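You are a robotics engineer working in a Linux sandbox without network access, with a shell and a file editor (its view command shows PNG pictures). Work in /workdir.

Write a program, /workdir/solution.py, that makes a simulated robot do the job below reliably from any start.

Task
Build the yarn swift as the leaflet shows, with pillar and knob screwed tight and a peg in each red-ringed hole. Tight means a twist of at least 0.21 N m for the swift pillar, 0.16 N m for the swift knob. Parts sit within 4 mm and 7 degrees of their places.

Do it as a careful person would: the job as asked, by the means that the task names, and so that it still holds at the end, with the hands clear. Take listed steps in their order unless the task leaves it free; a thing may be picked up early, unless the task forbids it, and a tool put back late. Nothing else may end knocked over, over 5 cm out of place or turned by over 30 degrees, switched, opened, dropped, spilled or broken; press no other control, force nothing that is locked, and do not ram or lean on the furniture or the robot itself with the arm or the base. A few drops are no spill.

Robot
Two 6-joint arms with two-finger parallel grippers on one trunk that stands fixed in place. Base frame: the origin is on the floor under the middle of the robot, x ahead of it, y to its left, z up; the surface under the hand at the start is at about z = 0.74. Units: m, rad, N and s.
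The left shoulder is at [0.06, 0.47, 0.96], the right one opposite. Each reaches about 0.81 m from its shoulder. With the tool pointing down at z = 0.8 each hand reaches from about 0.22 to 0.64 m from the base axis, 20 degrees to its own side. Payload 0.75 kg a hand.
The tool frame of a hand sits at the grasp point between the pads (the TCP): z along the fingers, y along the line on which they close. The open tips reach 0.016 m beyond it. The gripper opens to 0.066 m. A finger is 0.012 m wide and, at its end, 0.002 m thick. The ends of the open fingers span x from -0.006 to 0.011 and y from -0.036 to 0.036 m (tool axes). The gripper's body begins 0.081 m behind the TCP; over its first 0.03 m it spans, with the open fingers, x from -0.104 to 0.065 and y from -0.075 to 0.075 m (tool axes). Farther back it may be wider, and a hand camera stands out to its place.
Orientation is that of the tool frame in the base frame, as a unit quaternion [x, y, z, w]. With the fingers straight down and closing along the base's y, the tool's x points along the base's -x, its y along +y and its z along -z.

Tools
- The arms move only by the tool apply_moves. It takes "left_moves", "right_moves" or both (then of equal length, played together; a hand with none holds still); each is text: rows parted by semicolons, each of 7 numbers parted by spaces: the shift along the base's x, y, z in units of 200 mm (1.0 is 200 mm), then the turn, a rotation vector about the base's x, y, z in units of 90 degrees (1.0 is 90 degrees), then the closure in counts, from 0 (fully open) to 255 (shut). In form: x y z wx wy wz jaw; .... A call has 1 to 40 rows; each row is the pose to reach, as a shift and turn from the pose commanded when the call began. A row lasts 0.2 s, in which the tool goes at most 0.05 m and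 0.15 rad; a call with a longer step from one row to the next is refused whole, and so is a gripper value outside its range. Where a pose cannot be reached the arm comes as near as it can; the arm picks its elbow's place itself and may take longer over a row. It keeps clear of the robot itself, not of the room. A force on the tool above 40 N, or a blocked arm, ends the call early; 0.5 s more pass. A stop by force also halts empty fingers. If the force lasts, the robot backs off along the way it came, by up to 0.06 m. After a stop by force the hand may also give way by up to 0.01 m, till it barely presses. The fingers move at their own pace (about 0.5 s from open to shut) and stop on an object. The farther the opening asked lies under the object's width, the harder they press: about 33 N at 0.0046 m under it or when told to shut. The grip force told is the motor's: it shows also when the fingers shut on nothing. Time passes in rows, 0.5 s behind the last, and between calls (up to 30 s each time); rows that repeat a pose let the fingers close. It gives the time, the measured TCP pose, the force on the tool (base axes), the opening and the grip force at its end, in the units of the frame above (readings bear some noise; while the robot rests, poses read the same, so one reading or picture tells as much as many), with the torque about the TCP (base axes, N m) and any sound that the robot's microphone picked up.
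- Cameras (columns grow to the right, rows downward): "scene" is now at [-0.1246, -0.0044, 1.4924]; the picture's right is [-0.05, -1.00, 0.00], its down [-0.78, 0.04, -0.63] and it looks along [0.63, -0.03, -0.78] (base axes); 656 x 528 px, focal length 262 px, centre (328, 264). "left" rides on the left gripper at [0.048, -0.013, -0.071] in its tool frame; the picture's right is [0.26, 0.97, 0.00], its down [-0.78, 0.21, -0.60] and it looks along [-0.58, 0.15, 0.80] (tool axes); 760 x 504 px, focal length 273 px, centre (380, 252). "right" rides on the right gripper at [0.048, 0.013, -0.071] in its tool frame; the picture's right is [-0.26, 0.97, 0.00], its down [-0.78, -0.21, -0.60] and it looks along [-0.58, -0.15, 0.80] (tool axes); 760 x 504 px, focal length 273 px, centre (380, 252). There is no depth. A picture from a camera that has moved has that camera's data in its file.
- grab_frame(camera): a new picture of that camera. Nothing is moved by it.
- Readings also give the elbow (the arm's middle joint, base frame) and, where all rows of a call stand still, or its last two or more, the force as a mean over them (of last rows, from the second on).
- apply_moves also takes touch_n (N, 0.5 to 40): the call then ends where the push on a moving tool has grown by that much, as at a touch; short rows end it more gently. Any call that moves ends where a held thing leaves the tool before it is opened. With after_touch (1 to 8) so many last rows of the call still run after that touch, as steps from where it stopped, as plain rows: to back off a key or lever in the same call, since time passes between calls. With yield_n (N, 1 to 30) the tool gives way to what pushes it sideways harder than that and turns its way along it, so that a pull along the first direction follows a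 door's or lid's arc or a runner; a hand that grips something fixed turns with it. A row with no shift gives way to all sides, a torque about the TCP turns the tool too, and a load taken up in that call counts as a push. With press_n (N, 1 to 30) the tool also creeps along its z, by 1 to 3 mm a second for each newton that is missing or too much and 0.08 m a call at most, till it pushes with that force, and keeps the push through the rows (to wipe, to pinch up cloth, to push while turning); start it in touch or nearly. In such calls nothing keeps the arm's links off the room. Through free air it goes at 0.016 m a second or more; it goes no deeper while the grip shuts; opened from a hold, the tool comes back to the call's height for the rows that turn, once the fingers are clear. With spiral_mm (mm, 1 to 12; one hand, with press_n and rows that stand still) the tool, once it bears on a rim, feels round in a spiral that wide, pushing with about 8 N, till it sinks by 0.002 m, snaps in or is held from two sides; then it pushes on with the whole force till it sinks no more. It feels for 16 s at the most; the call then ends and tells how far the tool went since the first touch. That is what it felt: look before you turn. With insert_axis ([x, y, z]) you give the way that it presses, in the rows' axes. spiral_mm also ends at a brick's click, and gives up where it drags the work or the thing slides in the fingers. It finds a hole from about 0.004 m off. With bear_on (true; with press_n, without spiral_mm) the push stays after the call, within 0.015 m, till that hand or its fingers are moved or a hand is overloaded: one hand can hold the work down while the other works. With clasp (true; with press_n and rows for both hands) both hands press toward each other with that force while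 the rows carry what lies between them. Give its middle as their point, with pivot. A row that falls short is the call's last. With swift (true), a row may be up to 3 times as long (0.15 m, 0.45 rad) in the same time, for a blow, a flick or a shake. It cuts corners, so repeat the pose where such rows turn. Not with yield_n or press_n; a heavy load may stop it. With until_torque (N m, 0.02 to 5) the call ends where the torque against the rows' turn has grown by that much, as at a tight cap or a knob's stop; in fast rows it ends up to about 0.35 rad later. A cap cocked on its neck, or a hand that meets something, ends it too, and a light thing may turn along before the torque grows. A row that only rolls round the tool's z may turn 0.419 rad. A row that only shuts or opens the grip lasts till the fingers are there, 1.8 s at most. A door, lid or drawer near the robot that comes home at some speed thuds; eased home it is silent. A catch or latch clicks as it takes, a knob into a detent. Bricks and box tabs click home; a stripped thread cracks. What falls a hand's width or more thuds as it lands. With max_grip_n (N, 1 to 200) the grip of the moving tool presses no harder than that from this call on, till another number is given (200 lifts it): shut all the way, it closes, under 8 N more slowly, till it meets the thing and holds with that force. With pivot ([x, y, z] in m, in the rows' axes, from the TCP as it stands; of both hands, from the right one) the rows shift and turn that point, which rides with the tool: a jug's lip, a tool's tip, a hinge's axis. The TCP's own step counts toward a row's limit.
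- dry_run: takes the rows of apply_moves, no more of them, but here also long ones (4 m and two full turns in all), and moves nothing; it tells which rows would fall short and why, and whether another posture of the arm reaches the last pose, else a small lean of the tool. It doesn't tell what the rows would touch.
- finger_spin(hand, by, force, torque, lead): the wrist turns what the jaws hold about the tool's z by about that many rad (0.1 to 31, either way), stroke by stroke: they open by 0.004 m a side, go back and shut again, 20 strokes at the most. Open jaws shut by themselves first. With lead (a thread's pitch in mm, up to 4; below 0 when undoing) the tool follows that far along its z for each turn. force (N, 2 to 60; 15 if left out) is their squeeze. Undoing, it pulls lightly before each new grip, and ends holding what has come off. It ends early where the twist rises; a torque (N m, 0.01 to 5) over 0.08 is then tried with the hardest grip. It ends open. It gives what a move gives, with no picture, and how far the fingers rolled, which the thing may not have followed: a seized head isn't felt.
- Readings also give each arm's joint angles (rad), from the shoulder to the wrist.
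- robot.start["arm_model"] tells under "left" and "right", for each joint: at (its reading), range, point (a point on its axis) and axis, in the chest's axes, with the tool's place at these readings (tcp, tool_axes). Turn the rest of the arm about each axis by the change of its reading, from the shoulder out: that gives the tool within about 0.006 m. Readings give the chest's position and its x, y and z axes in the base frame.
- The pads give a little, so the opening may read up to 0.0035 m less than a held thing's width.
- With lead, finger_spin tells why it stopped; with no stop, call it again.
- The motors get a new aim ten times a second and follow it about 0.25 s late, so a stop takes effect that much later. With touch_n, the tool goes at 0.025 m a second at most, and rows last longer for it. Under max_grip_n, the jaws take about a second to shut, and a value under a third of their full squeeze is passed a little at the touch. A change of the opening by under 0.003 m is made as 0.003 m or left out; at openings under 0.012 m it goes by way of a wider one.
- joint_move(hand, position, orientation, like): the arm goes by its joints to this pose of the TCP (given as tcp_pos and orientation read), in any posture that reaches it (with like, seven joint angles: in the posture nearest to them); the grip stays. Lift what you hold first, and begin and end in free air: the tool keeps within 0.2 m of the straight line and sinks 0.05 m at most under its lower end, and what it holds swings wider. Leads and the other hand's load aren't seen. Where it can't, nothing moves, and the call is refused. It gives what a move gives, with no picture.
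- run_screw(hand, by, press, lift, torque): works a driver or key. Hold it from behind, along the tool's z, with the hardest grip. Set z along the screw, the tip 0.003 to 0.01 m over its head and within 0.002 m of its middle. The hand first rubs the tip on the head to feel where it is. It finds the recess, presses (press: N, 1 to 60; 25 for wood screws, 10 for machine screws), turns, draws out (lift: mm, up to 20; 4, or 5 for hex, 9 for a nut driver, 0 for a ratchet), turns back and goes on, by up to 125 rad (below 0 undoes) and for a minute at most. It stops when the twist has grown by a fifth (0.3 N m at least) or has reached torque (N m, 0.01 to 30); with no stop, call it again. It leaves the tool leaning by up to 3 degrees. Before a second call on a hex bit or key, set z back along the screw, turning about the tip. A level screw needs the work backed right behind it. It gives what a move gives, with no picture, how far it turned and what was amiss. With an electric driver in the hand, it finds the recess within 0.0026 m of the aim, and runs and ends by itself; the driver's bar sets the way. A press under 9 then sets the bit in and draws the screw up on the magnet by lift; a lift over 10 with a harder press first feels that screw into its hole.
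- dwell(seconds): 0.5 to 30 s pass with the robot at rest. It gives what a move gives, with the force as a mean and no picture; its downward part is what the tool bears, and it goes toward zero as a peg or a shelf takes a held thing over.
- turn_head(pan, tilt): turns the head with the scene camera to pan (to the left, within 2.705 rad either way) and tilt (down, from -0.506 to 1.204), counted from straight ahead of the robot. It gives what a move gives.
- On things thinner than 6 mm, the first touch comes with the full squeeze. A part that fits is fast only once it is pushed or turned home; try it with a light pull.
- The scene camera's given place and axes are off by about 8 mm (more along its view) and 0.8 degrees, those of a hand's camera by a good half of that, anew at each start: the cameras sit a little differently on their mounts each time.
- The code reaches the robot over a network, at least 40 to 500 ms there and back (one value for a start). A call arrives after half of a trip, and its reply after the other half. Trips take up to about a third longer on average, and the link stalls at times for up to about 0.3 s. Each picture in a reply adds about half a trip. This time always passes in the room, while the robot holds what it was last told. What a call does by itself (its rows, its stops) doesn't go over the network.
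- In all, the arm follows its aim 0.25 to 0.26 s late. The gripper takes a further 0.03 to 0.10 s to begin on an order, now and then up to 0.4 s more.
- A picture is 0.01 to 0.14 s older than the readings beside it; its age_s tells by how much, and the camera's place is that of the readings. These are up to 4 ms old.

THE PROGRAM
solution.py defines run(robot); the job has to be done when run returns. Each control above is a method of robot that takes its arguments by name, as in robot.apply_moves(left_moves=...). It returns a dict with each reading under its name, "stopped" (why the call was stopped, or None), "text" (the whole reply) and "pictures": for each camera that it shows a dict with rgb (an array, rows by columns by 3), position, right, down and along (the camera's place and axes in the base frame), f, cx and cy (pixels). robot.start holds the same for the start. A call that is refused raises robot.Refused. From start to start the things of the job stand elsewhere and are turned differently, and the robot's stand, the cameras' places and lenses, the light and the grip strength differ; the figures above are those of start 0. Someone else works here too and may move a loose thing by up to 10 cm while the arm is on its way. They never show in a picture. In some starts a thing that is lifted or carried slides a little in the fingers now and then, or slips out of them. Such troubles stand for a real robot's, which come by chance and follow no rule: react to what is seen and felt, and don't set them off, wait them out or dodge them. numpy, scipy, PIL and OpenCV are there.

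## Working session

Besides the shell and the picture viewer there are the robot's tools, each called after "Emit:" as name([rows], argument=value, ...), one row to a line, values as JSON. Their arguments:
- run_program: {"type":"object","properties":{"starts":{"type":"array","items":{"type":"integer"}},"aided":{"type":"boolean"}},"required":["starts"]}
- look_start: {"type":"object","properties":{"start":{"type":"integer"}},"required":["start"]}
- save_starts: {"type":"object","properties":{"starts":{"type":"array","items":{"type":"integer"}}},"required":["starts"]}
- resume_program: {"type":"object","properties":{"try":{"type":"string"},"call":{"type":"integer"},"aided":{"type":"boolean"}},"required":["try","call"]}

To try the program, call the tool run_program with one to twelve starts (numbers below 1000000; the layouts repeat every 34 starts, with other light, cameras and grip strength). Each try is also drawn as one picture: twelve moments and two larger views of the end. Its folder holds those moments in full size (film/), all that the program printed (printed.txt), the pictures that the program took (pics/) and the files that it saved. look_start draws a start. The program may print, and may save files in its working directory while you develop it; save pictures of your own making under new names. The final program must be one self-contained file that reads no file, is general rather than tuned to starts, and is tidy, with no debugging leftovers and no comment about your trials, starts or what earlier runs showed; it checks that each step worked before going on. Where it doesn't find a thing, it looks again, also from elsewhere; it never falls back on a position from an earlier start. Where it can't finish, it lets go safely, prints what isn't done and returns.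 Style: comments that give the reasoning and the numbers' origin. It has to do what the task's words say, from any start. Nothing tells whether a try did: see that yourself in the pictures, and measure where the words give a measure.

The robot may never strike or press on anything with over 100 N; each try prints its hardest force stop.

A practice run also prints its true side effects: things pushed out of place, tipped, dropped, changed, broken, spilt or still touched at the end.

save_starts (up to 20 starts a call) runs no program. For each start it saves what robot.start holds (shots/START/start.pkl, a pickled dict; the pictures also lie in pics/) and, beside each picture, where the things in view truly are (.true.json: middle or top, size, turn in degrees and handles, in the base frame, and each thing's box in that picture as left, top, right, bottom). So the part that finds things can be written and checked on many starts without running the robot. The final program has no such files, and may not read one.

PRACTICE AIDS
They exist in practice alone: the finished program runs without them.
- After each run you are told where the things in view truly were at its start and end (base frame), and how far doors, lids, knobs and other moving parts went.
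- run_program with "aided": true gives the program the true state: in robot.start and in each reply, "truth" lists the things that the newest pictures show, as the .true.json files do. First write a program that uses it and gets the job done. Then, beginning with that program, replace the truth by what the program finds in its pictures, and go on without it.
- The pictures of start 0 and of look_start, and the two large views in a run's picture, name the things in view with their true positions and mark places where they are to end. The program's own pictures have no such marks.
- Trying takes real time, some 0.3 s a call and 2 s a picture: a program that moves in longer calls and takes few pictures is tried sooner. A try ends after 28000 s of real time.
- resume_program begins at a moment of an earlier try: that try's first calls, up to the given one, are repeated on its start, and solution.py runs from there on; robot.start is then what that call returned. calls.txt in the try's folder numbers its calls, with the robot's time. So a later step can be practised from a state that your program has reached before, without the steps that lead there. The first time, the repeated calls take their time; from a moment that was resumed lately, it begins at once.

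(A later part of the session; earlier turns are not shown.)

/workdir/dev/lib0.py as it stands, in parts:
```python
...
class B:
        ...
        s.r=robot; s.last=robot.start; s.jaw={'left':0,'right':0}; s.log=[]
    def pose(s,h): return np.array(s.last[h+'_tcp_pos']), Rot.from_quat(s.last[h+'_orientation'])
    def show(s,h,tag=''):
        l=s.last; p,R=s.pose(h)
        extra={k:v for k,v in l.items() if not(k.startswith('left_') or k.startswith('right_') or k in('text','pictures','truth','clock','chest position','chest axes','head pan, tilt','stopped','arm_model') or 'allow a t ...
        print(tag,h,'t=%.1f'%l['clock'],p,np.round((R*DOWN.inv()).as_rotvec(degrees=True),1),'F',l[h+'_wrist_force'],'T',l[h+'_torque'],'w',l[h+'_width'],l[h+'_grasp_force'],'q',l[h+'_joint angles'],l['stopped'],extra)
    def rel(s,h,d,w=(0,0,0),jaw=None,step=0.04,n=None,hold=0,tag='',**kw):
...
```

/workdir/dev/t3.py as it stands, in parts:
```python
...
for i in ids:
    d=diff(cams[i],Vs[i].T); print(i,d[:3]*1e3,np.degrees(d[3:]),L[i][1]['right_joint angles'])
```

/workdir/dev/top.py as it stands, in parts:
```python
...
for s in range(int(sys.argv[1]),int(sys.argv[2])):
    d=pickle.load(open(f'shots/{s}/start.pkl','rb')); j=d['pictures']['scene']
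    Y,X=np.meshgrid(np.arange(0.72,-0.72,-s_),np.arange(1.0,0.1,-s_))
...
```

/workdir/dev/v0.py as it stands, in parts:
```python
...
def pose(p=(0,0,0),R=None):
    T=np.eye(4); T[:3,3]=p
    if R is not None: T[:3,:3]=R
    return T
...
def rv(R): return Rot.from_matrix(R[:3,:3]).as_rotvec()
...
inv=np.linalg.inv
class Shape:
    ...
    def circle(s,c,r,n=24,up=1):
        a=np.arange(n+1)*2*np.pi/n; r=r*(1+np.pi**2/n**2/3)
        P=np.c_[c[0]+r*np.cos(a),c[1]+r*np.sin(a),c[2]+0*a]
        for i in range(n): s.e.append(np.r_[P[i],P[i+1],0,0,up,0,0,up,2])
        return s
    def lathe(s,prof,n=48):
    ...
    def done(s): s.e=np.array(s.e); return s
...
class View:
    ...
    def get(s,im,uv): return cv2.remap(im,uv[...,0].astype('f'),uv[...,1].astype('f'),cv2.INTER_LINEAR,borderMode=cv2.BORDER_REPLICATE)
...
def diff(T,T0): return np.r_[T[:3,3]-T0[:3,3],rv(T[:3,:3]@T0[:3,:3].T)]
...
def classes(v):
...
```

```bash
cd /workdir; cat > dev/k0.py <<'E'
from v0 import *
SIDE={'left':-1,'right':1}
UP,FORE,HAND,CRANK=0.3058,0.300,0.200,0.1965
def Rz(a): c,s=np.cos(a),np.sin(a); return np.array([[c,-s,0],[s,c,0],[0,0,1]])
def Ry(a): c,s=np.cos(a),np.sin(a); return np.array([[c,0,s],[0,1,0],[-s,0,c]])
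def Rx(a): c,s=np.cos(a),np.sin(a); return np.array([[1,0,0],[0,c,-s],[0,s,c]])
def fk(h,q,full=False):
    s=SIDE[h]; S=np.array([0.06,-0.47*s,0.96]); R0=Rz(s*q[0])
    E=S+R0@Ry(q[1]+CRANK)[:,2]*UP; R2=R0@Ry(q[1]+q[2]); W=E+R2[:,2]*FORE
    R3=R2@Rz(s*q[3]); R=R3@Ry(q[4])@Rz(s*q[5]); T=pose(W+R[:,2]*HAND,R)
    if full: return T,np.array([S,S,E,W,W,W]),np.array([[0,0,s],R0[:,1],R0[:,1],s*R2[:,2],R3[:,1],s*R[:,2]])
    return T
def ik(h,T):
    s=SIDE[h]; d=T[:3,3]-HAND*T[:3,2]-[0.06,-0.47*s,0.96]; r=np.linalg.norm(d)
    bend=np.arccos(np.clip((r*r-UP**2-FORE**2)/(2*UP*FORE),-1,1))
    a=np.arccos(d[2]/r)-np.arctan2(FORE*np.sin(bend),UP+FORE*np.cos(bend)); y=np.arctan2(d[1],d[0])
    M=(Rz(y)@Ry(a+bend)).T@T[:3,:3]
    return np.array([s*y,a-CRANK,bend+CRANK,s*np.arctan2(M[1,2],M[0,2]),np.arccos(M[2,2]),s*np.arctan2(M[2,1],-M[2,0])])
def Q(rd,h): return np.delete(np.array(rd[h+'_joint angles']),2)
def TP(rd,h): return pose(rd[h+'_tcp_pos'],Rot.from_quat(rd[h+'_orientation']).as_matrix())
DOWN=Ry(np.pi)
def tool(p,yaw=0,pit=0): return pose(p,Rz(np.radians(yaw))@Ry(-np.radians(pit))@DOWN)
class J:
    def __init__(s,robot):
        s.r=robot; s.last=robot.start; s.cmd={h:TP(s.last,h) for h in SIDE}; s.jaw={h:0 for h in SIDE}; s.log=[]
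    def rows(s,h,Ts,tag='',jaw=None,**kw):
        if jaw is not None: s.jaw[h]=jaw
        for i in range(0,len(Ts),40):
            part=Ts[i:i+40]
            txt=';'.join(' '.join('%.6f'%v for v in diff(T,s.cmd[h])/np.repeat([0.2,np.pi/2],3))+' %d'%s.jaw[h] for T in part)
            s.last=s.r.apply_moves(**{h+'_moves':txt},**kw); s.cmd[h]=part[-1]
        s.note(h,tag)
    def note(s,h,tag):
        s.log.append(dict(h=h,tag=tag,cmd=s.cmd[h],rd={k:v for k,v in s.last.items() if k not in('pictures','truth')}))
        l=s.last
        extra={k:v for k,v in l.items() if not(k.startswith('left_') or k.startswith('right_') or k in('text','pictures','truth','clock','chest position','chest axes','head pan, tilt','stopped','arm_model') or 'allow a turn' in k)}
        print(tag,h[0],'t=%.1f'%l['clock'],l[h+'_tcp_pos'],'lead',np.round((ik(h,s.cmd[h])-Q(l,h))*1000,1),'F',l[h+'_wrist_force'],'T',l[h+'_torque'],'w',l[h+'_width'],l[h+'_grasp_force'],l['stopped'] or '',extra or '')
    def goq(s,h,q,tag='',hold=0,**kw):
        q0=ik(h,s.cmd[h]); n=1
        while True:
            Ts=[fk(h,q0+(q-q0)*i/n) for i in range(n+1)]
            d=np.array([diff(a,b) for a,b in zip(Ts[1:],Ts)])
            if np.linalg.norm(d[:,:3],axis=1).max()<0.045 and np.linalg.norm(d[:,3:],axis=1).max()<0.14: break
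            n+=1
        s.rows(h,Ts[1:]+[Ts[-1]]*hold,tag,**kw)
    def go(s,h,T,tag='',**kw): s.goq(h,ik(h,T),tag,**kw)
    def shot(s,h):
        r=s.r.grab_frame(camera=h); s.log[-1]['pic']=r['pictures'][h]; s.log[-1]['truth']=r.get('truth'); return r['pictures'][h]
    def save(s): pickle.dump(s.log,open('log.pkl','wb'))
E
python3 - <<'E'
import sys; sys.path.insert(0,'/workdir/dev')
from k0 import *
np.set_printoptions(precision=2,suppress=True,linewidth=200)
L=pickle.load(open('/workdir/runs/006_start5/log.pkl','rb'))
for h,rd,pic,_ in L[::3]:
    T=TP(rd,h); print(h,diff(fk(h,Q(rd,h)),T)*1000,(ik(h,T)-Q(rd,h))*1000, (inv(T)@View(pic).T)[:3,3]*1000, rv(inv(T)@View(pic).T)*1000)
E
cat > solution.py <<'E'
import sys,time; sys.path.insert(0,'/workdir/dev')
from k0 import *
np.set_printoptions(suppress=True,linewidth=200)
def run(robot):
    b=J(robot); h='right'; t0=time.time()
    T=tool([0.39,-0.035,0.83],10); q=ik(h,T)
    b.go(h,T,'go'); b.shot(h)
    sg=np.array([1,1,-1,1,1,1])
    for k in [1,2,3,4,5,6,5,4,3,2,1,0,-1,-2,-3,-4,-5,-6,-5,-4,-3,-2,-1,0,1,2,3]:
        b.goq(h,q+sg*k*0.006,'k%d'%k); b.shot(h)
    print('real',time.time()-t0)
    A=np.array([.016,.024,.016,.016,.008,.016])*sg
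    for rep,N in((1,12),(2,8),(2,12),(1,24)):
        for off in (0.03,-0.03):
            b.goq(h,q+sg*off,'off')
            Ts=[T]
            for i in range(N): Ts+=[fk(h,q+A*(1-i/N)*(-1)**i)]*rep
            b.rows(h,Ts+[T],'ann %d %d'%(rep,N)); b.shot(h)
    print('real',time.time()-t0)
    rng=np.random.default_rng(0)
    for h,cs in (('right',[(0.39,-0.013),(0.45,-0.36),(0.46,-0.43)]),('left',[(0.39,-0.013)])):
        if h=='left': b.go('right',tool([0.35,-0.5,0.98]))
        for c in cs:
            n=0
            while n<(10 if h=='right' else 16):
                yaw=rng.uniform(-180,180); R=Rz(rng.uniform(-3,3)); R=R@Ry(rng.uniform(0,0.6))@R.T@Rz(np.radians(yaw))@DOWN
                cam=np.array([c[0]+rng.uniform(-.03,.03),c[1]+rng.uniform(-.03,.03),.75])-R@np.array([-0.35,0,0.93])*rng.uniform(0.19,0.26)
                T=pose(cam-R@[0.048,0,-0.071],R); q=ik(h,T)
                if q[2]<0.5 or q[4]<0.35 or q[4]>2.0 or abs(q[5])>2.8 or abs(q[3])>1.6 or T[2,3]<0.83 or T[0,3]>0.52: continue
                b.goq(h,q,'rnd'); b.shot(h); n+=1
    print('real',time.time()-t0)
    b.save()
E
```

```text
right [ 0.27 -0.23 -0.05 -0.04  1.96 -1.1 ] [ 1.19 -1.07  1.92 -1.62 -2.05  0.59] [ 47.14  12.96 -70.52] [-449.14 -583.68 1759.32]
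right [-0.01  0.15 -0.49 -0.29 -0.72  1.85] [-0.43 -1.02  0.36  0.78  0.81  1.29] [ 47.87  12.93 -70.68] [-442.88 -578.35 1756.61]
right [ 0.24  0.6   0.04  3.39 -1.61  0.69] [-0.04  0.62 -0.97 -0.73  4.01  0.9 ] [ 48.9   12.93 -71.13] [-442.35 -580.34 1759.73]
right [ 0.48  0.56  0.07 -0.14 -0.36  0.58] [-0.98 -1.34  2.73  0.29 -1.12 -0.58] [ 47.96  12.43 -70.81] [-447.94 -580.46 1760.24]
right [-0.18 -0.58 -0.88 -2.55  0.55  0.11] [ 0.16 -1.72 -0.77  3.33  1.89 -1.92] [ 47.99  13.49 -70.72] [-447.38 -580.44 1758.7 ]
right [ 0.33  0.15  0.07 -1.08 -1.25 -0.28] [-1.19 -0.25  0.7   2.16  0.5  -3.07] [ 48.76  12.5  -70.57] [-450.84 -586.03 1759.65]
left [ 0.34  0.19 -0.42  1.27 -0.44 -0.73] [ 0.48 -1.43  0.78  1.72  0.03 -0.02] [ 47.88 -13.42 -71.09] [-544.74 -418.74 1265.04]
left [ 0.32  0.08 -0.43 -0.06 -1.02 -2.25] [ 0.46 -1.03 -0.5   0.52  2.45  2.43] [ 48.23 -13.54 -71.58] [-539.91 -418.45 1265.71]
left [-0.36  0.05 -0.61  0.76  3.66 -0.76] [ 0.22 -2.93  1.09 -1.45 -1.78  2.17] [ 48.84 -13.55 -71.32] [-545.04 -417.07 1264.23]
left [-0.02 -0.53 -0.04 -1.26  1.21 -0.98] [-0.39 -0.98  1.41 -1.88 -0.98  1.51] [ 47.7  -13.98 -71.1 ] [-544.23 -417.5  1260.92]
```

Emit:
run_program(starts=[5], aided=true)

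```text
start 5: the program ran to its end; ended at 286 s after 173 calls; force stops 0; side effects: none; picture: runs/007_start5/film.png
truly, at the start (base frame, m): studded swift foot middle [0.387, -0.013, 0.757], turned 89.0 degrees; cross foot middle [0.462, -0.479, 0.751], turned 20.0 degrees; bearing ring middle [0.302, 0.141, 0.744], turned 3.0 degrees; swift arm middle [0.434, -0.327, 0.749], turned 2.0 degrees; swift arm middle [0.472, -0.384, 0.749], turned 0.0 degrees; yarn peg middle [0.4, 0.383, 0.793], turned -68.0 degrees; yarn peg middle [0.419, 0.336, 0.793], turned -68.0 degrees; yarn peg middle [0.437, 0.29, 0.793], turned -68.0 degrees; yarn peg middle [0.456, 0.243, 0.793], turned -68.0 degrees; swift pillar middle [0.306, 0.346, 0.756], turned -113.0 degrees; swift knob middle [0.454, 0.146, 0.752], turned -117.0 degrees; peg block middle [0.428, 0.313, 0.75], turned -68.0 degrees; leaflet middle [0.692, 0.068, 0.873], turned -84.0 degrees
truly, at the end (base frame, m): studded swift foot middle [0.387, -0.013, 0.757], turned 89.0 degrees; cross foot middle [0.462, -0.479, 0.751], turned 20.0 degrees; bearing ring middle [0.302, 0.141, 0.744], turned 3.0 degrees; swift arm middle [0.434, -0.327, 0.749], turned 2.0 degrees; swift arm middle [0.472, -0.384, 0.749], turned 0.0 degrees; yarn peg middle [0.4, 0.383, 0.793], turned -68.0 degrees; yarn peg middle [0.419, 0.336, 0.793], turned -68.0 degrees; yarn peg middle [0.437, 0.29, 0.793], turned -68.0 degrees; yarn peg middle [0.456, 0.243, 0.793], turned -68.0 degrees; swift pillar middle [0.306, 0.346, 0.756], turned -113.0 degrees; swift knob middle [0.454, 0.146, 0.752], turned -117.0 degrees; leaflet middle [0.692, 0.068, 0.873], turned -84.0 degrees; peg block middle [0.428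, 0.313, 0.75], turned -68.0 degrees
6 0.0  
rnd r t=210.6 [0.4318, -0.3811, 0.865] lead [ 17.5 -11.5  16.8 -34.7 -23.2  49.3] F [4.8, 2.1, -2.1] T [0.02, -0.02, 0.07] w 0.066 0.1  
 r t=213.8 [0.3513, -0.4999, 0.9832] lead [ 11.9  -7.2  17.9 -19.  -19.2  34.9] F [4.7, 0.5, 0.5] T [-0.01, -0.07, 0.03] w 0.066 0.0  
rnd l t=216.2 [0.3896, 0.0246, 0.9084] lead [ -0.6  14.7 -37.7  -0.1  17.4   4.9] F [-5.2, 6.2, -0.7] T [-0.01, -0.09, 0.01] w 0.066 0.0  
rnd l t=218.9 [0.3323, 0.0359, 0.8487] lead [  0.6 -13.6  -2.3  43.6   3.8 -37.7] F [3.8, -3.4, -1.9] T [0.0, 0.0, -0.04] w 0.066 0.1  
rnd l t=223.2 [0.3711, 0.0632, 0.8496] lead [  8.1   0.5  -4.5 -45.3 -20.3  41.4] F [-2.2, 4.4, 0.2] T [-0.1, -0.01, 0.07] w 0.066 0.0  
rnd l t=229.6 [0.3889, -0.0177, 0.8891] lead [-11.2 -23.   35.5  24.6 -38.7  -9. ] F [-7.3, 7.0, -0.2] T [0.01, -0.05, -0.03] w 0.066 0.0  
rnd l t=234.6 [0.2694, 0.0324, 0.8535] lead [  7.3 -12.5 -10.5   2.3  11.7  -3.3] F [1.7, -4.6, -1.7] T [0.0, 0.01, 0.07] w 0.066 0.2  
rnd l t=237.7 [0.408, 0.0402, 0.857] lead [  6.3   0.7  -7.1  -9.4 -16.8   3. ] F [-3.6, 4.5, 0.1] T [-0.01, -0.05, 0.02] w 0.066 0.1  
rnd l t=241.6 [0.3524, 0.0147, 0.8639] lead [  0.9   7.7 -22.9  13.2   8.5   0.9] F [-3.0, 6.4, 0.1] T [-0.06, 0.0, -0.02] w 0.066 0.1  
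rnd l t=245.7 [0.4251, 0.0381, 0.8514] lead [ -7.  -41.4  42.   38.6 -54.9 -21.9] F [5.2, -3.5, -1.7] T [0.04, -0.01, -0.05] w 0.066 0.0  
rnd l t=254.7 [0.4148, 0.0504, 0.8594] lead [  9.2 -34.7  33.4   3.5 -57.7 -10.3] F [3.6, -3.7, -1.5] T [-0.02, 0.04, 0.03] w 0.066 0.1  
rnd l t=258.6 [0.3933, 0.1067, 0.8618] lead [  5.2 -24.5  -0.8 -13.  -25.5  15. ] F [-0.1, -0.3, -1.1] T [0.03, 0.02, -0.08] w 0.066 0.1  
rnd l t=262.5 [0.3504, 0.0037, 0.8559] lead [ -1.9   7.  -22.9  16.1   2.8 -10.8] F [-2.3, 5.3, 0.5] T [0.07, 0.11, 0.0] w 0.066 0.0  
rnd l t=265.4 [0.3447, 0.0138, 0.8784] lead [-10.3 -30.6  21.7  33.1 -37.7 -22. ] F [3.2, -4.9, -1.1] T [0.09, 0.0, -0.03] w 0.066 0.0  
rnd l t=271.6 [0.4343, 0.0272, 0.8384] lead [  4.1 -12.5   7.2 -14.4 -21.8  -7. ] F [-6.8, 5.9, 0.1] T [0.01, -0.09, 0.09] w 0.066 0.1  
rnd l t=275.6 [0.3364, 0.0073, 0.854] lead [ -1.  -19.1  -5.5  14.9   4.4  -3.5] F [3.3, -5.9, -0.9] T [0.07, 0.05, -0.06] w 0.066 0.0  
rnd l t=281.0 [0.3999, 0.0439, 0.8435] lead [  2.5 -35.5  30.    7.1 -49.2 -17. ] F [4.6, -4.6, -2.4] T [0.0, 0.08, 0.05] w 0.066 0.0  
rnd l t=285.1 [0.4016, 0.0474, 0.892] lead [ 10.6  12.6 -35.6 -11.   17.3   7.1] F [-5.4, 6.3, -0.4] T [-0.12, -0.01, 0.02] w 0.066 0.0  
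real 413.3829963207245
```

```bash
cd /workdir; cut -c1-170 runs/007_start5/printed.txt | head -62
```

```text
go r t=2.1 [0.3836, -0.0401, 0.8286] lead [ -1.2  19.5 -45.1  -9.   12.2  -1.7] F [-4.6, -5.5, 0.1] T [-0.05, -0.02, -0.06] w 0.066 0.1  
k1 r t=3.4 [0.3834, -0.0389, 0.8273] lead [  5.8  23.5 -49.1  -8.   23.2   6.3] F [-3.8, -5.3, 0.0] T [-0.03, -0.03, 0.01] w 0.066 0.0  
k2 r t=4.7 [0.3819, -0.0384, 0.8261] lead [  8.8  24.5 -50.1  -4.   22.2   9.3] F [-4.9, -6.1, 0.2] T [0.02, -0.03, 0.08] w 0.066 0.1  
k3 r t=6.0 [0.3785, -0.0343, 0.8259] lead [  7.8  26.5 -51.1  -5.   30.2  11.3] F [-2.1, -3.6, 1.2] T [-0.04, -0.05, 0.06] w 0.066 0.0  
k4 r t=7.3 [0.3739, -0.0329, 0.8228] lead [  6.8  24.5 -52.1  -2.   25.2  10.3] F [-4.3, -6.7, 0.8] T [-0.03, -0.01, 0.07] w 0.066 0.0  
k5 r t=8.6 [0.3702, -0.0303, 0.8213] lead [  7.8  21.5 -47.1  -7.   21.2  14.3] F [-4.6, -6.8, -0.3] T [0.0, -0.07, 0.08] w 0.066 0.1  
k6 r t=9.9 [0.3662, -0.0284, 0.82] lead [  6.8  23.5 -50.1  -2.   21.2   5.3] F [-5.2, -7.1, 0.2] T [0.02, -0.05, 0.09] w 0.066 0.1  
k5 r t=11.3 [0.3671, -0.0272, 0.82] lead [  0.8  16.5 -42.1  -8.   21.2  -0.7] F [-2.6, -4.5, 1.4] T [-0.01, 0.08, -0.09] w 0.066 0.0  
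k4 r t=12.6 [0.3684, -0.0278, 0.8199] lead [ -3.2  10.5 -36.1 -11.   15.2   1.3] F [-0.8, -2.4, -0.6] T [0.0, 0.06, -0.07] w 0.066 0.1  
k3 r t=13.9 [0.3725, -0.0292, 0.8199] lead [ -2.2   4.5 -30.1 -13.   16.2  -0.7] F [-0.4, 0.5, -1.3] T [0.04, 0.0, -0.12] w 0.066 0.0  
k2 r t=15.3 [0.3771, -0.0313, 0.8194] lead [ -3.2  -1.5 -26.1 -11.   15.2  -3.7] F [4.2, 6.5, -0.4] T [-0.01, 0.07, -0.08] w 0.066 0.1  
k1 r t=16.6 [0.3798, -0.0338, 0.8189] lead [ -4.2  -7.5 -21.1 -10.   11.2  -5.7] F [4.3, 4.6, -0.5] T [-0.07, 0.05, -0.03] w 0.066 0.1  
k0 r t=17.9 [0.3839, -0.0372, 0.8175] lead [ -3.2  -8.5 -29.1  -9.   22.2   0.3] F [5.0, 7.0, -0.8] T [-0.06, 0.05, -0.01] w 0.066 0.0  
k-1 r t=19.2 [0.3874, -0.0397, 0.8186] lead [ -2.2 -12.5 -23.1 -15.   14.2   3.3] F [3.5, 5.4, -1.9] T [0.09, 0.0, -0.09] w 0.066 0.0  
k-2 r t=20.5 [0.3905, -0.0419, 0.8207] lead [ -3.2 -10.5 -26.1 -14.   15.2  -1.7] F [5.4, 7.7, -1.0] T [-0.04, 0.08, -0.08] w 0.066 0.0  
k-3 r t=21.8 [0.3941, -0.0444, 0.8227] lead [ -4.2  -9.5 -27.1 -13.   18.2  -3.7] F [4.6, 7.2, -0.4] T [-0.03, 0.04, -0.09] w 0.066 0.1  
k-4 r t=23.1 [0.3978, -0.0475, 0.8237] lead [ -3.2  -6.5 -33.1 -14.   24.2   2.3] F [4.8, 7.2, -1.4] T [-0.02, 0.04, -0.09] w 0.066 0.0  
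k-5 r t=24.4 [0.4005, -0.0502, 0.8238] lead [ -5.2 -12.5 -29.1  -9.   17.2   0.3] F [2.6, 5.1, -1.9] T [0.07, -0.03, -0.01] w 0.066 0.1  
k-6 r t=25.7 [0.405, -0.0524, 0.8268] lead [ -4.2 -13.5 -23.1 -10.   12.2  -2.7] F [4.6, 6.1, -1.2] T [0.01, 0.03, -0.1] w 0.066 0.1  
k-5 r t=27.1 [0.4041, -0.0519, 0.8264] lead [  3.8  -5.5 -31.1  -9.   20.2   3.3] F [2.4, 2.5, -1.1] T [0.02, -0.07, -0.01] w 0.066 0.0  
k-4 r t=28.3 [0.4031, -0.0528, 0.8267] lead [  7.8   0.5 -37.1  -5.   19.2   9.3] F [0.6, 0.8, -1.4] T [0.02, -0.06, 0.09] w 0.066 0.1  
k-3 r t=29.6 [0.3997, -0.0499, 0.8271] lead [  8.8   8.5 -43.1  -2.   25.2   8.3] F [0.1, -0.6, -0.4] T [0.03, -0.05, 0.13] w 0.066 0.0  
k-2 r t=31.1 [0.3959, -0.0484, 0.827] lead [ 10.8  14.5 -49.1  -9.   26.2  12.3] F [-1.7, -4.1, -0.7] T [0.06, -0.01, 0.08] w 0.066 0.0  
k-1 r t=32.4 [0.3922, -0.0443, 0.8293] lead [  7.8  18.5 -46.1  -6.   25.2  10.3] F [-4.1, -5.9, 1.1] T [0.0, -0.02, 0.07] w 0.066 0.0  
k0 r t=33.8 [0.3884, -0.0418, 0.8282] lead [  6.8  19.5 -43.1  -7.   20.2  10.3] F [-4.6, -6.6, 1.2] T [0.02, -0.03, 0.11] w 0.066 0.1  
k1 r t=35.3 [0.3852, -0.0394, 0.8274] lead [  7.8  21.5 -49.1  -6.   26.2  11.3] F [-4.0, -6.3, -0.5] T [0.02, -0.04, 0.08] w 0.066 0.1  
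k2 r t=36.6 [0.3819, -0.0371, 0.8256] lead [  6.8  19.5 -41.1  -4.   18.2  10.3] F [-5.1, -6.2, 1.1] T [0.02, -0.08, 0.08] w 0.066 0.0  
k3 r t=37.9 [0.3778, -0.0349, 0.8246] lead [  5.8  21.5 -46.1  -3.   19.2  11.3] F [-3.4, -6.0, 0.0] T [0.05, -0.07, 0.0] w 0.066 0.2  
real 70.51207852363586
off r t=39.2 [0.3703, -0.0303, 0.821] lead [  7.8  23.5 -51.1  -5.   24.2  11.3] F [-4.6, -6.2, 0.3] T [0.03, -0.07, 0.06] w 0.066 0.1  
ann 1 12 r t=42.8 [0.3859, -0.0397, 0.8201] lead [  1.8   1.5 -40.1 -10.   26.2   7.3] F [3.1, 4.5, -1.9] T [-0.03, 0.06, 0.0] w 0.066 0.0  
off r t=44.2 [0.4036, -0.0505, 0.8252] lead [ -0.2 -14.5 -20.1 -13.   15.2   0.3] F [5.8, 7.1, -0.4] T [-0.01, 0.06, -0.06] w 0.066 0.2  
ann 1 12 r t=47.7 [0.386, -0.0402, 0.8239] lead [  1.8   7.5 -36.1  -7.   17.2   7.3] F [-1.4, -1.5, -0.7] T [0.0, -0.01, 0.01] w 0.066 0.1  
off r t=49.0 [0.3692, -0.0304, 0.822] lead [  5.8  26.5 -54.1  -3.   24.2  13.3] F [-4.3, -7.3, 0.7] T [0.0, -0.07, 0.06] w 0.066 0.1  
ann 2 8 r t=53.4 [0.3858, -0.038, 0.8245] lead [ -0.2   7.5 -35.1 -10.   20.2   3.3] F [1.7, 2.1, -0.4] T [-0.01, 0.07, -0.01] w 0.066 0.1  
off r t=54.9 [0.4036, -0.0518, 0.8253] lead [  1.8 -12.5 -22.1 -11.   11.2   1.3] F [5.5, 7.3, -1.4] T [0.01, 0.1, -0.08] w 0.066 0.0  
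ann 2 8 r t=59.2 [0.3863, -0.0404, 0.8228] lead [  3.8   7.5 -38.1 -10.   20.2   3.3] F [-0.2, 0.2, -0.5] T [-0.05, 0.05, 0.0] w 0.066 0.1  
off r t=60.6 [0.3686, -0.0296, 0.8211] lead [  3.8  24.5 -54.1  -3.   28.2  11.3] F [-4.8, -5.1, 0.9] T [-0.05, -0.03, 0.06] w 0.066 0.0  
ann 2 12 r t=66.5 [0.387, -0.0398, 0.8232] lead [  3.8   7.5 -40.1  -9.   26.2   3.3] F [2.6, 3.9, -0.9] T [0.0, -0.05, 0.02] w 0.066 0.0  
off r t=67.8 [0.4031, -0.0515, 0.8251] lead [  1.8  -8.5 -29.1 -14.   20.2   0.3] F [6.0, 6.5, -0.7] T [-0.03, 0.12, -0.1] w 0.066 0.1  
ann 2 12 r t=73.8 [0.386, -0.0402, 0.8252] lead [  3.8   8.5 -35.1  -9.   12.2   5.3] F [-2.5, -3.0, -0.5] T [-0.01, 0.0, 0.0] w 0.066 0.1  
off r t=75.2 [0.369, -0.0295, 0.8208] lead [  3.8  19.5 -45.1  -3.   21.2   9.3] F [-5.4, -7.0, 0.0] T [-0.01, -0.07, 0.08] w 0.066 0.1  
ann 1 24 r t=81.1 [0.3849, -0.0407, 0.8198] lead [  1.8   0.5 -38.1  -9.   19.2   5.3] F [1.5, 1.2, -1.2] T [0.03, 0.05, -0.01] w 0.066 0.1  
off r t=82.4 [0.4029, -0.051, 0.8262] lead [  1.8  -7.5 -27.1 -16.   17.2   1.3] F [5.6, 7.2, -0.9] T [0.03, 0.1, -0.08] w 0.066 0.0  
ann 1 24 r t=88.4 [0.3866, -0.0393, 0.8258] lead [  1.8  12.5 -40.1  -7.   24.2   3.3] F [1.1, 1.6, 0.2] T [-0.03, -0.02, 0.02] w 0.066 0.0  
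real 135.22434878349304
rnd r t=90.5 [0.3369, -0.0323, 0.9051] lead [ 11.4 -16.8  -2.8 -15.8   0.3  -0.6] F [4.7, 5.9, -0.7] T [-0.01, -0.01, -0.02] w 0.066 0.2  
rnd r t=94.1 [0.3337, -0.0411, 0.8734] lead [ 13.4 -25.7  24.  -47.3 -40.3  36.5] F [2.6, 5.9, -1.2] T [-0.03, 0.05, -0.1] w 0.066 0.1  
rnd r t=100.7 [0.3546, 0.0269, 0.8949] lead [-12.2  10.9 -32.   22.    5.    5.4] F [-6.1, -9.2, -1.1] T [0.03, -0.04, 0.06] w 0.066 0.1  
rnd r t=105.0 [0.4551, -0.0808, 0.8684] lead [  4.4  -2.6 -25.4 -14.    8.   -1.8] F [5.5, 4.0, -0.2] T [-0.11, 0.05, -0.02] w 0.066 0.0  
rnd r t=107.3 [0.3984, -0.0451, 0.8635] lead [  8.9 -25.    2.9 -27.5 -16.7   1.4] F [7.2, 7.4, -0.7] T [-0.02, 0.03, -0.1] w 0.066 0.1  
rnd r t=109.4 [0.4008, -0.0777, 0.8821] lead [  0.8 -17.9  -7.6 -14.   -1.7  18. ] F [4.9, 5.6, -0.8] T [-0.05, 0.04, 0.1] w 0.066 0.0  
rnd r t=113.0 [0.3822, -0.043, 0.8477] lead [ -3.  -14.6  -6.7  27.2  -1.8 -18.4] F [3.9, 4.9, -1.4] T [-0.08, 0.02, 0.02] w 0.066 0.0  
rnd r t=114.9 [0.3632, -0.0191, 0.8981] lead [  0.6  19.5 -41.   10.4  18.1 -17.2] F [-3.7, -6.9, -0.4] T [0.03, -0.01, -0.06] w 0.066 0.1  
rnd r t=116.7 [0.2971, 0.0256, 0.8971] lead [ -4.7  19.7 -48.6  -0.3  21.3  -2.1] F [-2.4, -8.0, -1.1] T [0.05, 0.03, 0.07] w 0.066 0.0  
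rnd r t=124.3 [0.3593, 0.0238, 0.8572] lead [ -8.9 -21.   33.6   3.7 -45.6  -3.6] F [1.8, 2.3, 1.7] T [-0.01, -0.02, -0.08] w 0.066 0.1  
rnd r t=128.9 [0.4422, -0.3861, 0.9175] lead [  0.5 -31.3  38.2 -14.8 -58.5  25.2] F [5.2, 1.4, -0.2] T [-0.07, 0.04, 0.06] w 0.066 0.2  
rnd r t=132.5 [0.4415, -0.3098, 0.849] lead [  1.8   1.3  -3.2   5.7 -31.  -10.5] F [-4.2, -2.7, 0.2] T [0.07, -0.03, -0.02] w 0.066 0.1  
rnd r t=136.4 [0.4778, -0.3554, 0.8452] lead [  1.5 -10.8  10.9  -9.3 -39.8   8.8] F [-7.2, -1.0, 0.8] T [0.02, -0.08, 0.1] w 0.066 0.1  
rnd r t=141.4 [0.499, -0.3816, 0.8546] lead [ -5.3  -0.9 -31.4   3.1  19.5  11.7] F [5.0, 2.0, -2.3] T [0.01, -0.01, 0.05] w 0.066 0.1  
rnd r t=147.9 [0.4596, -0.3894, 0.8871] lead [  7.  -29.8  34.7   6.  -59.  -14.5] F [5.9, 0.4, -0.7] T [0.04, 0.1, -0.07] w 0.066 0.2  
rnd r t=149.8 [0.476, -0.3683, 0.8955] lead [ 12.4 -10.8  13.4  -9.7 -46.9  17.8] F [-4.6, -2.2, -1.2] T [0.07, -0.01, 0.07] w 0.066 0.1  
```

```bash
cd /workdir; cat > dev/t4.py <<'E'
import sys; sys.path.insert(0,'/workdir/dev')
from k0 import *
np.set_printoptions(precision=1,suppress=True,linewidth=200)
L=[l for l in pickle.load(open('/workdir/runs/007_start5/log.pkl','rb')) if 'pic' in l]
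def arm(up):
    s=bar(.32,.03,.018,up,ch=.0015,cl=.0004).circle((0,0,.009 if up else .018),.0044)
    for g in(-1,1):
        for x in(.085,.114,.143): s.circle((g*x,0,.018),.0051)
        s.circle((g*.114,0,.018),.0113)
    return s.done()
foot=bar(.24,.036,.022,1).lathe([(0,.022),(.003,.022),(.003,.034),(0,.034)]).done(); cross=bar(.24,.036,.022,0).circle((0,0,.022),.0038).done(); lo=arm(1); up=arm(0)
B=[(foot,[0.387,-0.013],89,'green'),(cross,[0.462,-0.4786],20-.16,'green'),(lo,[0.4335,-0.327],2,'pale'),(up,[0.4725,-0.3838],.13,'pale')]
out=[]
for i,l in enumerate(L):
    v=View(l['pic']); classes(v); h=l['h']
    for k,(sh,p,yaw,c) in enumerate(B):
        W=pose([*p,0.74],rot([0,0,np.radians(yaw)])); T0=inv(v.T)@W
        if T0[2,3]<0.08 or np.linalg.norm(T0[:3,3])>0.32: continue
        T,H,q=fit(v,sh,T0,[.01]*3+[.08]*3,v.cl[c],(40,30,24,16,10,6,4,3,2.5,2.5))
        if H is None: continue
        cam=W@inv(T); d=diff(cam,v.T)
        out.append((i,k,T,H,q,W,v.T,h,Q(l['rd'],h),l['tag'],ik(h,l['cmd']),TP(l['rd'],h)))
        print(i,l['tag'],h[0],k,'q %.2f'%q,d[:3]*1000,np.degrees(d[3:]),np.round(cam[:3,3]*1000,1))
pickle.dump(out,open('/workdir/dev/res.pkl','wb'))
E
export OMP_NUM_THREADS=1; time python3 dev/t4.py
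```

```text
0 go r 0 q 0.81 [-11.1   7.6  -0.4] [-0.6 -3.5  4.4] [324.4 -27.8 899.5]
1 k1 r 0 q 0.82 [-11.    7.   -0.3] [-0.5 -3.5  4.5] [324.2 -27.5 898.5]
2 k2 r 0 q 0.81 [-11.3   7.2  -0.4] [-0.5 -3.5  4.5] [323.2 -25.8 897.3]
3 k3 r 0 q 0.81 [-10.5   7.2  -0.1] [-0.5 -3.3  4.4] [319.9 -23.  896.1]
4 k4 r 0 q 0.80 [-10.8   7.5  -0.5] [-0.5 -3.3  4.4] [316.2 -20.3 895. ]
5 k5 r 0 q 0.75 [-10.3   7.6  -0.2] [-0.4 -3.1  4.4] [313.9 -17.9 894.2]
6 k6 r 0 q 0.70 [-11.4   5.9   1.2] [ 0.2 -3.1  4.6] [309.2 -16.4 894.5]
7 k5 r 0 q 0.74 [-10.7   6.2  -0.2] [-0.2 -3.2  4.5] [310.8 -15.6 892.8]
8 k4 r 0 q 0.75 [-11.4   6.    1.2] [ 0.2 -3.3  4.6] [311.7 -16.3 893.6]
9 k3 r 0 q 0.79 [-10.2   8.4   0. ] [-0.7 -3.   4.3] [315.9 -15.7 892.4]
10 k2 r 0 q 0.80 [-11.2   7.9  -0.6] [-0.6 -3.4  4.4] [319.1 -18.9 891. ]
11 k1 r 0 q 0.81 [-10.9   7.6  -0.4] [-0.5 -3.3  4.4] [321.6 -21.3 890.5]
12 k0 r 0 q 0.82 [-11.1   7.   -0.6] [-0.5 -3.5  4.5] [324.6 -25.7 888.5]
13 k-1 r 0 q 0.81 [-11.3   6.9  -0.7] [-0.5 -3.6  4.5] [327.8 -28.2 889.6]
14 k-2 r 0 q 0.77 [-11.4   7.6  -0.6] [-0.7 -3.7  4.5] [330.4 -30.1 891.3]
15 k-3 r 0 q 0.78 [-11.7   8.2  -0.6] [-0.8 -3.8  4.5] [333.2 -32.2 892.8]
16 k-4 r 0 q 0.80 [-11.9   7.5  -0.6] [-0.8 -3.9  4.5] [335.8 -36.3 893.2]
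17 k-5 r 0 q 0.83 [-12.    6.9  -0.7] [-0.7 -4.   4.6] [338.  -39.3 893. ]
18 k-6 r 0 q 0.80 [-9.6  6.6 -0.2] [-0.6 -3.2  4.6] [344.1 -41.9 896. ]
19 k-5 r 0 q 0.81 [-11.7   7.   -0.6] [-0.7 -3.9  4.5] [341.4 -41.2 895.8]
20 k-4 r 0 q 0.84 [-11.9   7.4  -0.8] [-0.7 -4.1  4.6] [340.3 -41.3 896.1]
21 k-3 r 0 q 0.84 [-11.8   7.3  -0.7] [-0.7 -4.   4.5] [336.7 -38.8 896.5]
22 k-2 r 0 q 0.81 [-11.8   7.1  -0.7] [-0.6 -3.9  4.5] [334.  -37.1 897.2]
23 k-1 r 0 q 0.78 [-11.6   7.7  -0.6] [-0.8 -3.8  4.5] [330.9 -32.  899.8]
24 k0 r 0 q 0.82 [-11.4   7.   -0.9] [-0.5 -3.7  4.5] [328.3 -30.6 898.6]
25 k1 r 0 q 0.82 [-11.    6.7  -0.3] [-0.5 -3.5  4.5] [325.6 -28.7 897.8]
26 k2 r 0 q 0.81 [-10.8   7.7  -0.5] [-0.6 -3.4  4.4] [322.9 -24.5 897.1]
27 k3 r 0 q 0.81 [-10.9   7.2  -0.1] [-0.5 -3.3  4.5] [319.6 -22.9 896.3]
28 ann 1 12 r 0 q 0.81 [-11.    7.   -0.4] [-0.5 -3.5  4.5] [326.6 -28.3 891.1]
29 ann 1 12 r 0 q 0.81 [-11.4   7.4  -0.6] [-0.6 -3.6  4.5] [326.4 -28.2 894.9]
30 ann 2 8 r 0 q 0.82 [-11.1   7.3  -0.7] [-0.5 -3.6  4.5] [326.  -27.  895.1]
31 ann 2 8 r 0 q 0.82 [-11.3   7.2  -0.6] [-0.6 -3.6  4.5] [326.8 -28.5 894. ]
32 ann 2 12 r 0 q 0.80 [-11.4   7.4  -0.6] [-0.6 -3.6  4.5] [327.2 -27.9 894. ]
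33 ann 2 12 r 0 q 0.80 [-11.    6.9  -0.7] [-0.5 -3.6  4.5] [326.7 -28.7 896.1]
34 ann 1 24 r 0 q 0.80 [-11.2   7.4  -0.7] [-0.6 -3.5  4.5] [325.9 -28.6 891. ]
35 ann 1 24 r 0 q 0.81 [-11.2   7.4  -0.4] [-0.6 -3.6  4.5] [326.8 -27.8 896.2]
36 rnd r 0 q 0.88 [-5.3  8.2  2.8] [-0.5 -3.1  3.9] [292.  -53.5 979.2]
37 rnd r 0 q 0.86 [-7.2 10.2  8.5] [ 0.3 -3.6  5.4] [319.9 -84.5 949.5]
38 rnd r 0 q 0.79 [18.3 15.9 -4.1] [-0.4  4.4  3.1] [370.1  93.6 961.1]
39 rnd r 0 q 0.69 [-6.8  4.8 -4.4] [-1.3 -3.7  2.8] [ 438.3 -126.   933.6]
40 rnd r 0 q 0.84 [-6.5  4.6 -0.8] [-0.2 -4.2  3.9] [369.7 -83.1 934.7]
41 rnd r 0 q 0.74 [ 1.2  3.  -3.7] [-0.5 -1.6  4. ] [ 366.7 -104.5  951.5]
42 rnd r 0 q 0.82 [-15.7   9.9   4.1] [ 0.3 -3.9  5. ] [343.1  -0.5 928.9]
43 rnd r 0 q 0.80 [-11.1   9.4   2.7] [-0.2 -3.   4. ] [318.9  25.2 972.9]
44 rnd r 0 q 0.83 [-11.8   8.3  12.1] [ 0.4 -1.2  4.2] [228.6  70.7 962.6]
45 rnd r 0 q 0.76 [ 9.5 16.7  4.8] [0.6 4.3 5. ] [370.6  85.5 936. ]
46 rnd r 1 q 0.91 [1.6 5.  6.7] [-2.6 -3.1  5.1] [ 441.8 -423.3  999.1]
46 rnd r 2 q 0.67 [-0.6  7.   6. ] [-3.1 -3.6  5. ] [ 439.6 -421.3  998.4]
46 rnd r 3 q 0.77 [ 0.1 22.3  7.6] [-6.7 -3.3  5.2] [ 440.3 -406.  1000. ]
47 rnd r 1 q 0.54 [-12.9   8.3   8.6] [ 0.4 -2.1  5.2] [ 485.1 -276.1  918.1]
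47 rnd r 2 q 0.92 [-1.1 10.6  4.3] [ 0.3 -2.4  5.4] [ 496.9 -273.8  913.8]
47 rnd r 3 q 0.97 [-1.3 11.7  4.4] [-0.1 -2.5  5.5] [ 496.7 -272.7  913.9]
48 rnd r 1 q 0.85 [-2.5  1.3 -2. ] [-2.3 -0.1  3.5] [ 508.  -399.8  909.1]
48 rnd r 2 q 0.71 [-3.   4.3  0.1] [-2.1 -3.5  4.2] [ 507.5 -396.8  911.2]
48 rnd r 3 q 0.97 [-2.2  2.2 -0.9] [-1.3 -3.3  4.2] [ 508.3 -398.9  910.2]
49 rnd r 1 q 0.75 [-9.5  4.4 -2.2] [-1.4 -2.6  4. ] [ 514.6 -347.8  930.1]
49 rnd r 2 q 0.85 [-9.  11.4 -4.5] [-4.  -2.5  3.9] [ 515.1 -340.8  927.8]
49 rnd r 3 q 0.58 [-8.4  4.7 -4.8] [-1.7 -2.4  3.8] [ 515.7 -347.5  927.5]
50 rnd r 1 q 0.92 [  5.3 -11.6  10.2] [ 2.5 -2.5  4.9] [ 496.1 -446.5  964.8]
50 rnd r 2 q 0.94 [0.  7.6 5.8] [-3.2 -3.5  4.8] [ 490.8 -427.3  960.4]
50 rnd r 3 q 0.64 [-7.8  5.6  4. ] [-2.6 -3.5  4.8] [ 483.  -429.3  958.6]
51 rnd r 1 q 0.96 [ 20.7 -26.6   8.8] [6.4 1.9 4.2] [ 517.4 -439.1  975.5]
51 rnd r 2 q 0.68 [-0.3  5.6  3.8] [-2.6 -3.4  4.6] [ 496.4 -406.9  970.5]
51 rnd r 3 q 0.97 [-0.4 12.8  3.8] [-4.5 -3.4  4.7] [ 496.3 -399.7  970.5]
52 rnd r 1 q 0.91 [-7.5  2.8  1.5] [-1.7 -2.6  4.9] [ 391.8 -303.1  978.3]
52 rnd r 2 q 0.59 [-10.8  -6.7  -1.9] [ 0.5 -1.9  4.7] [ 388.5 -312.6  974.9]
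52 rnd r 3 q 0.98 [-7.2  1.8 -0.5] [-1.6 -2.7  4.8] [ 392.1 -304.1  976.3]
53 rnd r 1 q 0.84 [ 1.8 -4.8  4.2] [-1.4 -1.3  4.4] [ 430.6 -488.5  939.8]
53 rnd r 2 q 0.93 [-3.1  5.2  4.7] [-4.6 -2.7  4.4] [ 425.7 -478.5  940.3]
53 rnd r 3 q 0.96 [-2.7  4.3  3.6] [-4.3 -2.6  4.5] [ 426.1 -479.4  939.2]
54 rnd r 1 q 0.94 [-5.5 10.6  6. ] [-1.  -1.3  5.4] [ 254.8 -321.   928.9]
54 rnd r 2 q 0.97 [-7.8  6.5 -0.4] [-1.2 -2.1  6.1] [ 252.5 -325.1  922.5]
54 rnd r 3 q 0.93 [-7.6  5.2  1.8] [-0.6 -1.9  6. ] [ 252.7 -326.4  924.7]
55 rnd r 1 q 0.98 [-0.8  7.8  9.7] [-0.4 -2.8  5.5] [ 500.  -303.6  998.7]
55 rnd r 2 q 0.72 [-1.5  4.3  5.4] [ 0.1 -3.1  5.4] [ 499.3 -307.1  994.4]
55 rnd r 3 q 0.54 [-14.4   7.5   5.6] [-0.7 -3.   5.4] [ 486.4 -303.9  994.6]
56 rnd r 1 q 0.80 [1.  3.4 5. ] [-2.9 -3.1  4.9] [ 507.7 -492.2  930.9]
56 rnd r 2 q 0.81 [-0.   5.4  6.8] [-3.5 -3.2  4.8] [ 506.7 -490.2  932.7]
56 rnd r 3 q 0.93 [0.4 4.3 5.1] [-3.1 -3.2  4.8] [ 507.1 -491.3  931. ]
57 rnd r 1 q 0.96 [-4.4  7.7  3.8] [-1.5 -1.2  5.6] [ 352.2 -344.2  927.6]
57 rnd r 2 q 1.00 [-6.2  6.6 -0.6] [-1.7 -1.9  5.9] [ 350.4 -345.3  923.2]
57 rnd r 3 q 0.61 [-6.7  6.2  0.6] [-1.6 -1.8  5.9] [ 349.9 -345.7  924.4]
58 rnd r 1 q 1.00 [-11.6  -4.4  -1.1] [-5.5  0.1  4.3] [ 275.6 -536.   903.4]
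58 rnd r 2 q 0.71 [33.8 47.1  1.9] [-6.   1.5  8. ] [ 321.  -484.5  906.4]
58 rnd r 3 q 0.75 [ 4.  -1.3 -2.8] [-6.1 -0.6  3.8] [ 291.2 -532.9  901.7]
59 rnd r 1 q 0.99 [-5.8 -0.3  1.3] [-1.  -2.3  4.7] [ 456.8 -384.   987.6]
59 rnd r 2 q 0.77 [-6.3  4.7 -0.9] [-2.3 -2.4  4.6] [ 456.3 -379.   985.4]
59 rnd r 3 q 0.95 [-5.7  1.7 -1.2] [-1.5 -2.3  4.6] [ 456.9 -382.   985.1]
60 rnd r 1 q 0.98 [-4.1  7.3  2.4] [-2.  -2.2  5. ] [ 518.8 -385.5  948.8]
60 rnd r 2 q 0.92 [-4.4  9.5  1.3] [-2.7 -2.2  4.9] [ 518.5 -383.3  947.7]
60 rnd r 3 q 0.96 [-3.7  7.2  0.4] [-2.  -2.1  4.9] [ 519.2 -385.6  946.8]
61 rnd r 1 q 0.78 [-2.8  3.1  3.5] [-2.7 -1.4  4.7] [ 446.9 -458.4  951. ]
61 rnd r 2 q 0.62 [-11.5   8.3   1.1] [-4.  -3.3  4. ] [ 438.2 -453.2  948.6]
61 rnd r 3 q 0.72 [-5.5 10.2  3.9] [-4.8 -2.1  4.8] [ 444.2 -451.3  951.4]
62 rnd r 1 q 0.81 [-4.  -1.5  1.4] [-4.6 -2.4  4.2] [ 442.  -579.9  944.3]
62 rnd r 3 q 0.88 [-4.5  0.5  2. ] [-4.9 -2.4  4. ] [ 441.5 -577.9  944.9]
63 rnd r 1 q 0.93 [-0.7 -3.7  2.8] [-2.3 -2.4  5.1] [ 421.5 -494.5  948.6]
63 rnd r 2 q 0.73 [-1.5  2.4  4.2] [-4.1 -2.6  5.2] [ 420.7 -488.4  950. ]
63 rnd r 3 q 0.93 [-1.7  1.3  2.8] [-3.8 -2.7  5.1] [ 420.5 -489.5  948.6]
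64 rnd r 1 q 0.69 [0.7 9.8 7.9] [-0.3 -2.4  5.8] [ 515.1 -363.4  939.3]
64 rnd r 2 q 0.67 [ 7.4 34.9 -0.3] [-7.8  0.1  6.5] [ 521.8 -338.3  931.1]
64 rnd r 3 q 0.96 [0.4 5.  5.4] [ 1.  -2.5  5.6] [ 514.8 -368.2  936.8]
65 rnd r 1 q 0.96 [0.9 4.8 6.1] [-0.9 -1.7  5.8] [ 406.  -383.6  953.2]
65 rnd r 2 q 0.60 [-0.6  7.6  3.4] [-2.  -2.2  6. ] [ 404.5 -380.8  950.5]
65 rnd r 3 q 0.65 [0.8 5.1 2.3] [-1.3 -1.8  6. ] [ 405.9 -383.3  949.4]
66 rnd l 0 q 0.73 [23.1 19.  -7.9] [-2.   5.3  0.3] [369.8  55.1 973.8]
67 rnd l 0 q 0.74 [0.5 2.7 0.6] [1.4 1.6 0.8] [274.9  53.3 912.5]
68 rnd l 0 q 0.87 [ 4.3  7.6 -3.4] [-0.2  0.3  0.6] [371.5 136.8 901.2]
69 rnd l 0 q 0.85 [-4.1 -0.6 -1.5] [ 0.8 -0.1  0.4] [404.7 -50.6 966.5]
70 rnd l 0 q 0.73 [0.6 3.9 5.7] [0.8 0.9 0.8] [195.   60.7 894.7]
71 rnd l 0 q 0.90 [ 1.4  5.2 -2. ] [ 0.4 -0.5  0.7] [405.2 115.5 903.5]
72 rnd l 0 q 0.82 [ 0.6  4.7 -1.3] [1.3 0.7 0.6] [308.5  -1.8 934.2]
73 rnd l 0 q 0.77 [ 3.2 -0.4 -4.4] [0.4 2.  0.2] [466.8  28.6 924.4]
74 rnd l 0 q 0.60 [ 5.7 -1.3 -2.9] [0.4 1.6 0.3] [458.1  83.4 926.8]
75 rnd l 0 q 0.86 [ 3.6  2.9 -2.1] [0.5 0.8 0.6] [403.4 180.3 908. ]
76 rnd l 0 q 0.78 [ 1.1  3.4 -1.1] [1.5 1.1 0.8] [297.5   0.9 922.4]
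77 rnd l 0 q 0.89 [-0.8  2.3 -3.6] [0.5 0.8 0.3] [330.6 -11.  956.6]
78 rnd l 0 q 0.72 [ 5.1 -4.  -2.6] [1.3 0.8 0.2] [463.1  92.1 881.8]
79 rnd l 0 q 0.75 [1.8 3.4 0.1] [1.6 1.2 0.8] [288.    2.2 924. ]
80 rnd l 0 q 0.73 [ 5.6 -0.2 -2.2] [0.2 1.4 0.4] [444.6 102.5 890.7]
81 rnd l 0 q 0.73 [ 2.6  8.9 -7.5] [-0.3  0.5  0.5] [384.6  94.2 959.3]
real	0m8.220s
user	0m7.242s
sys	0m0.414s
```

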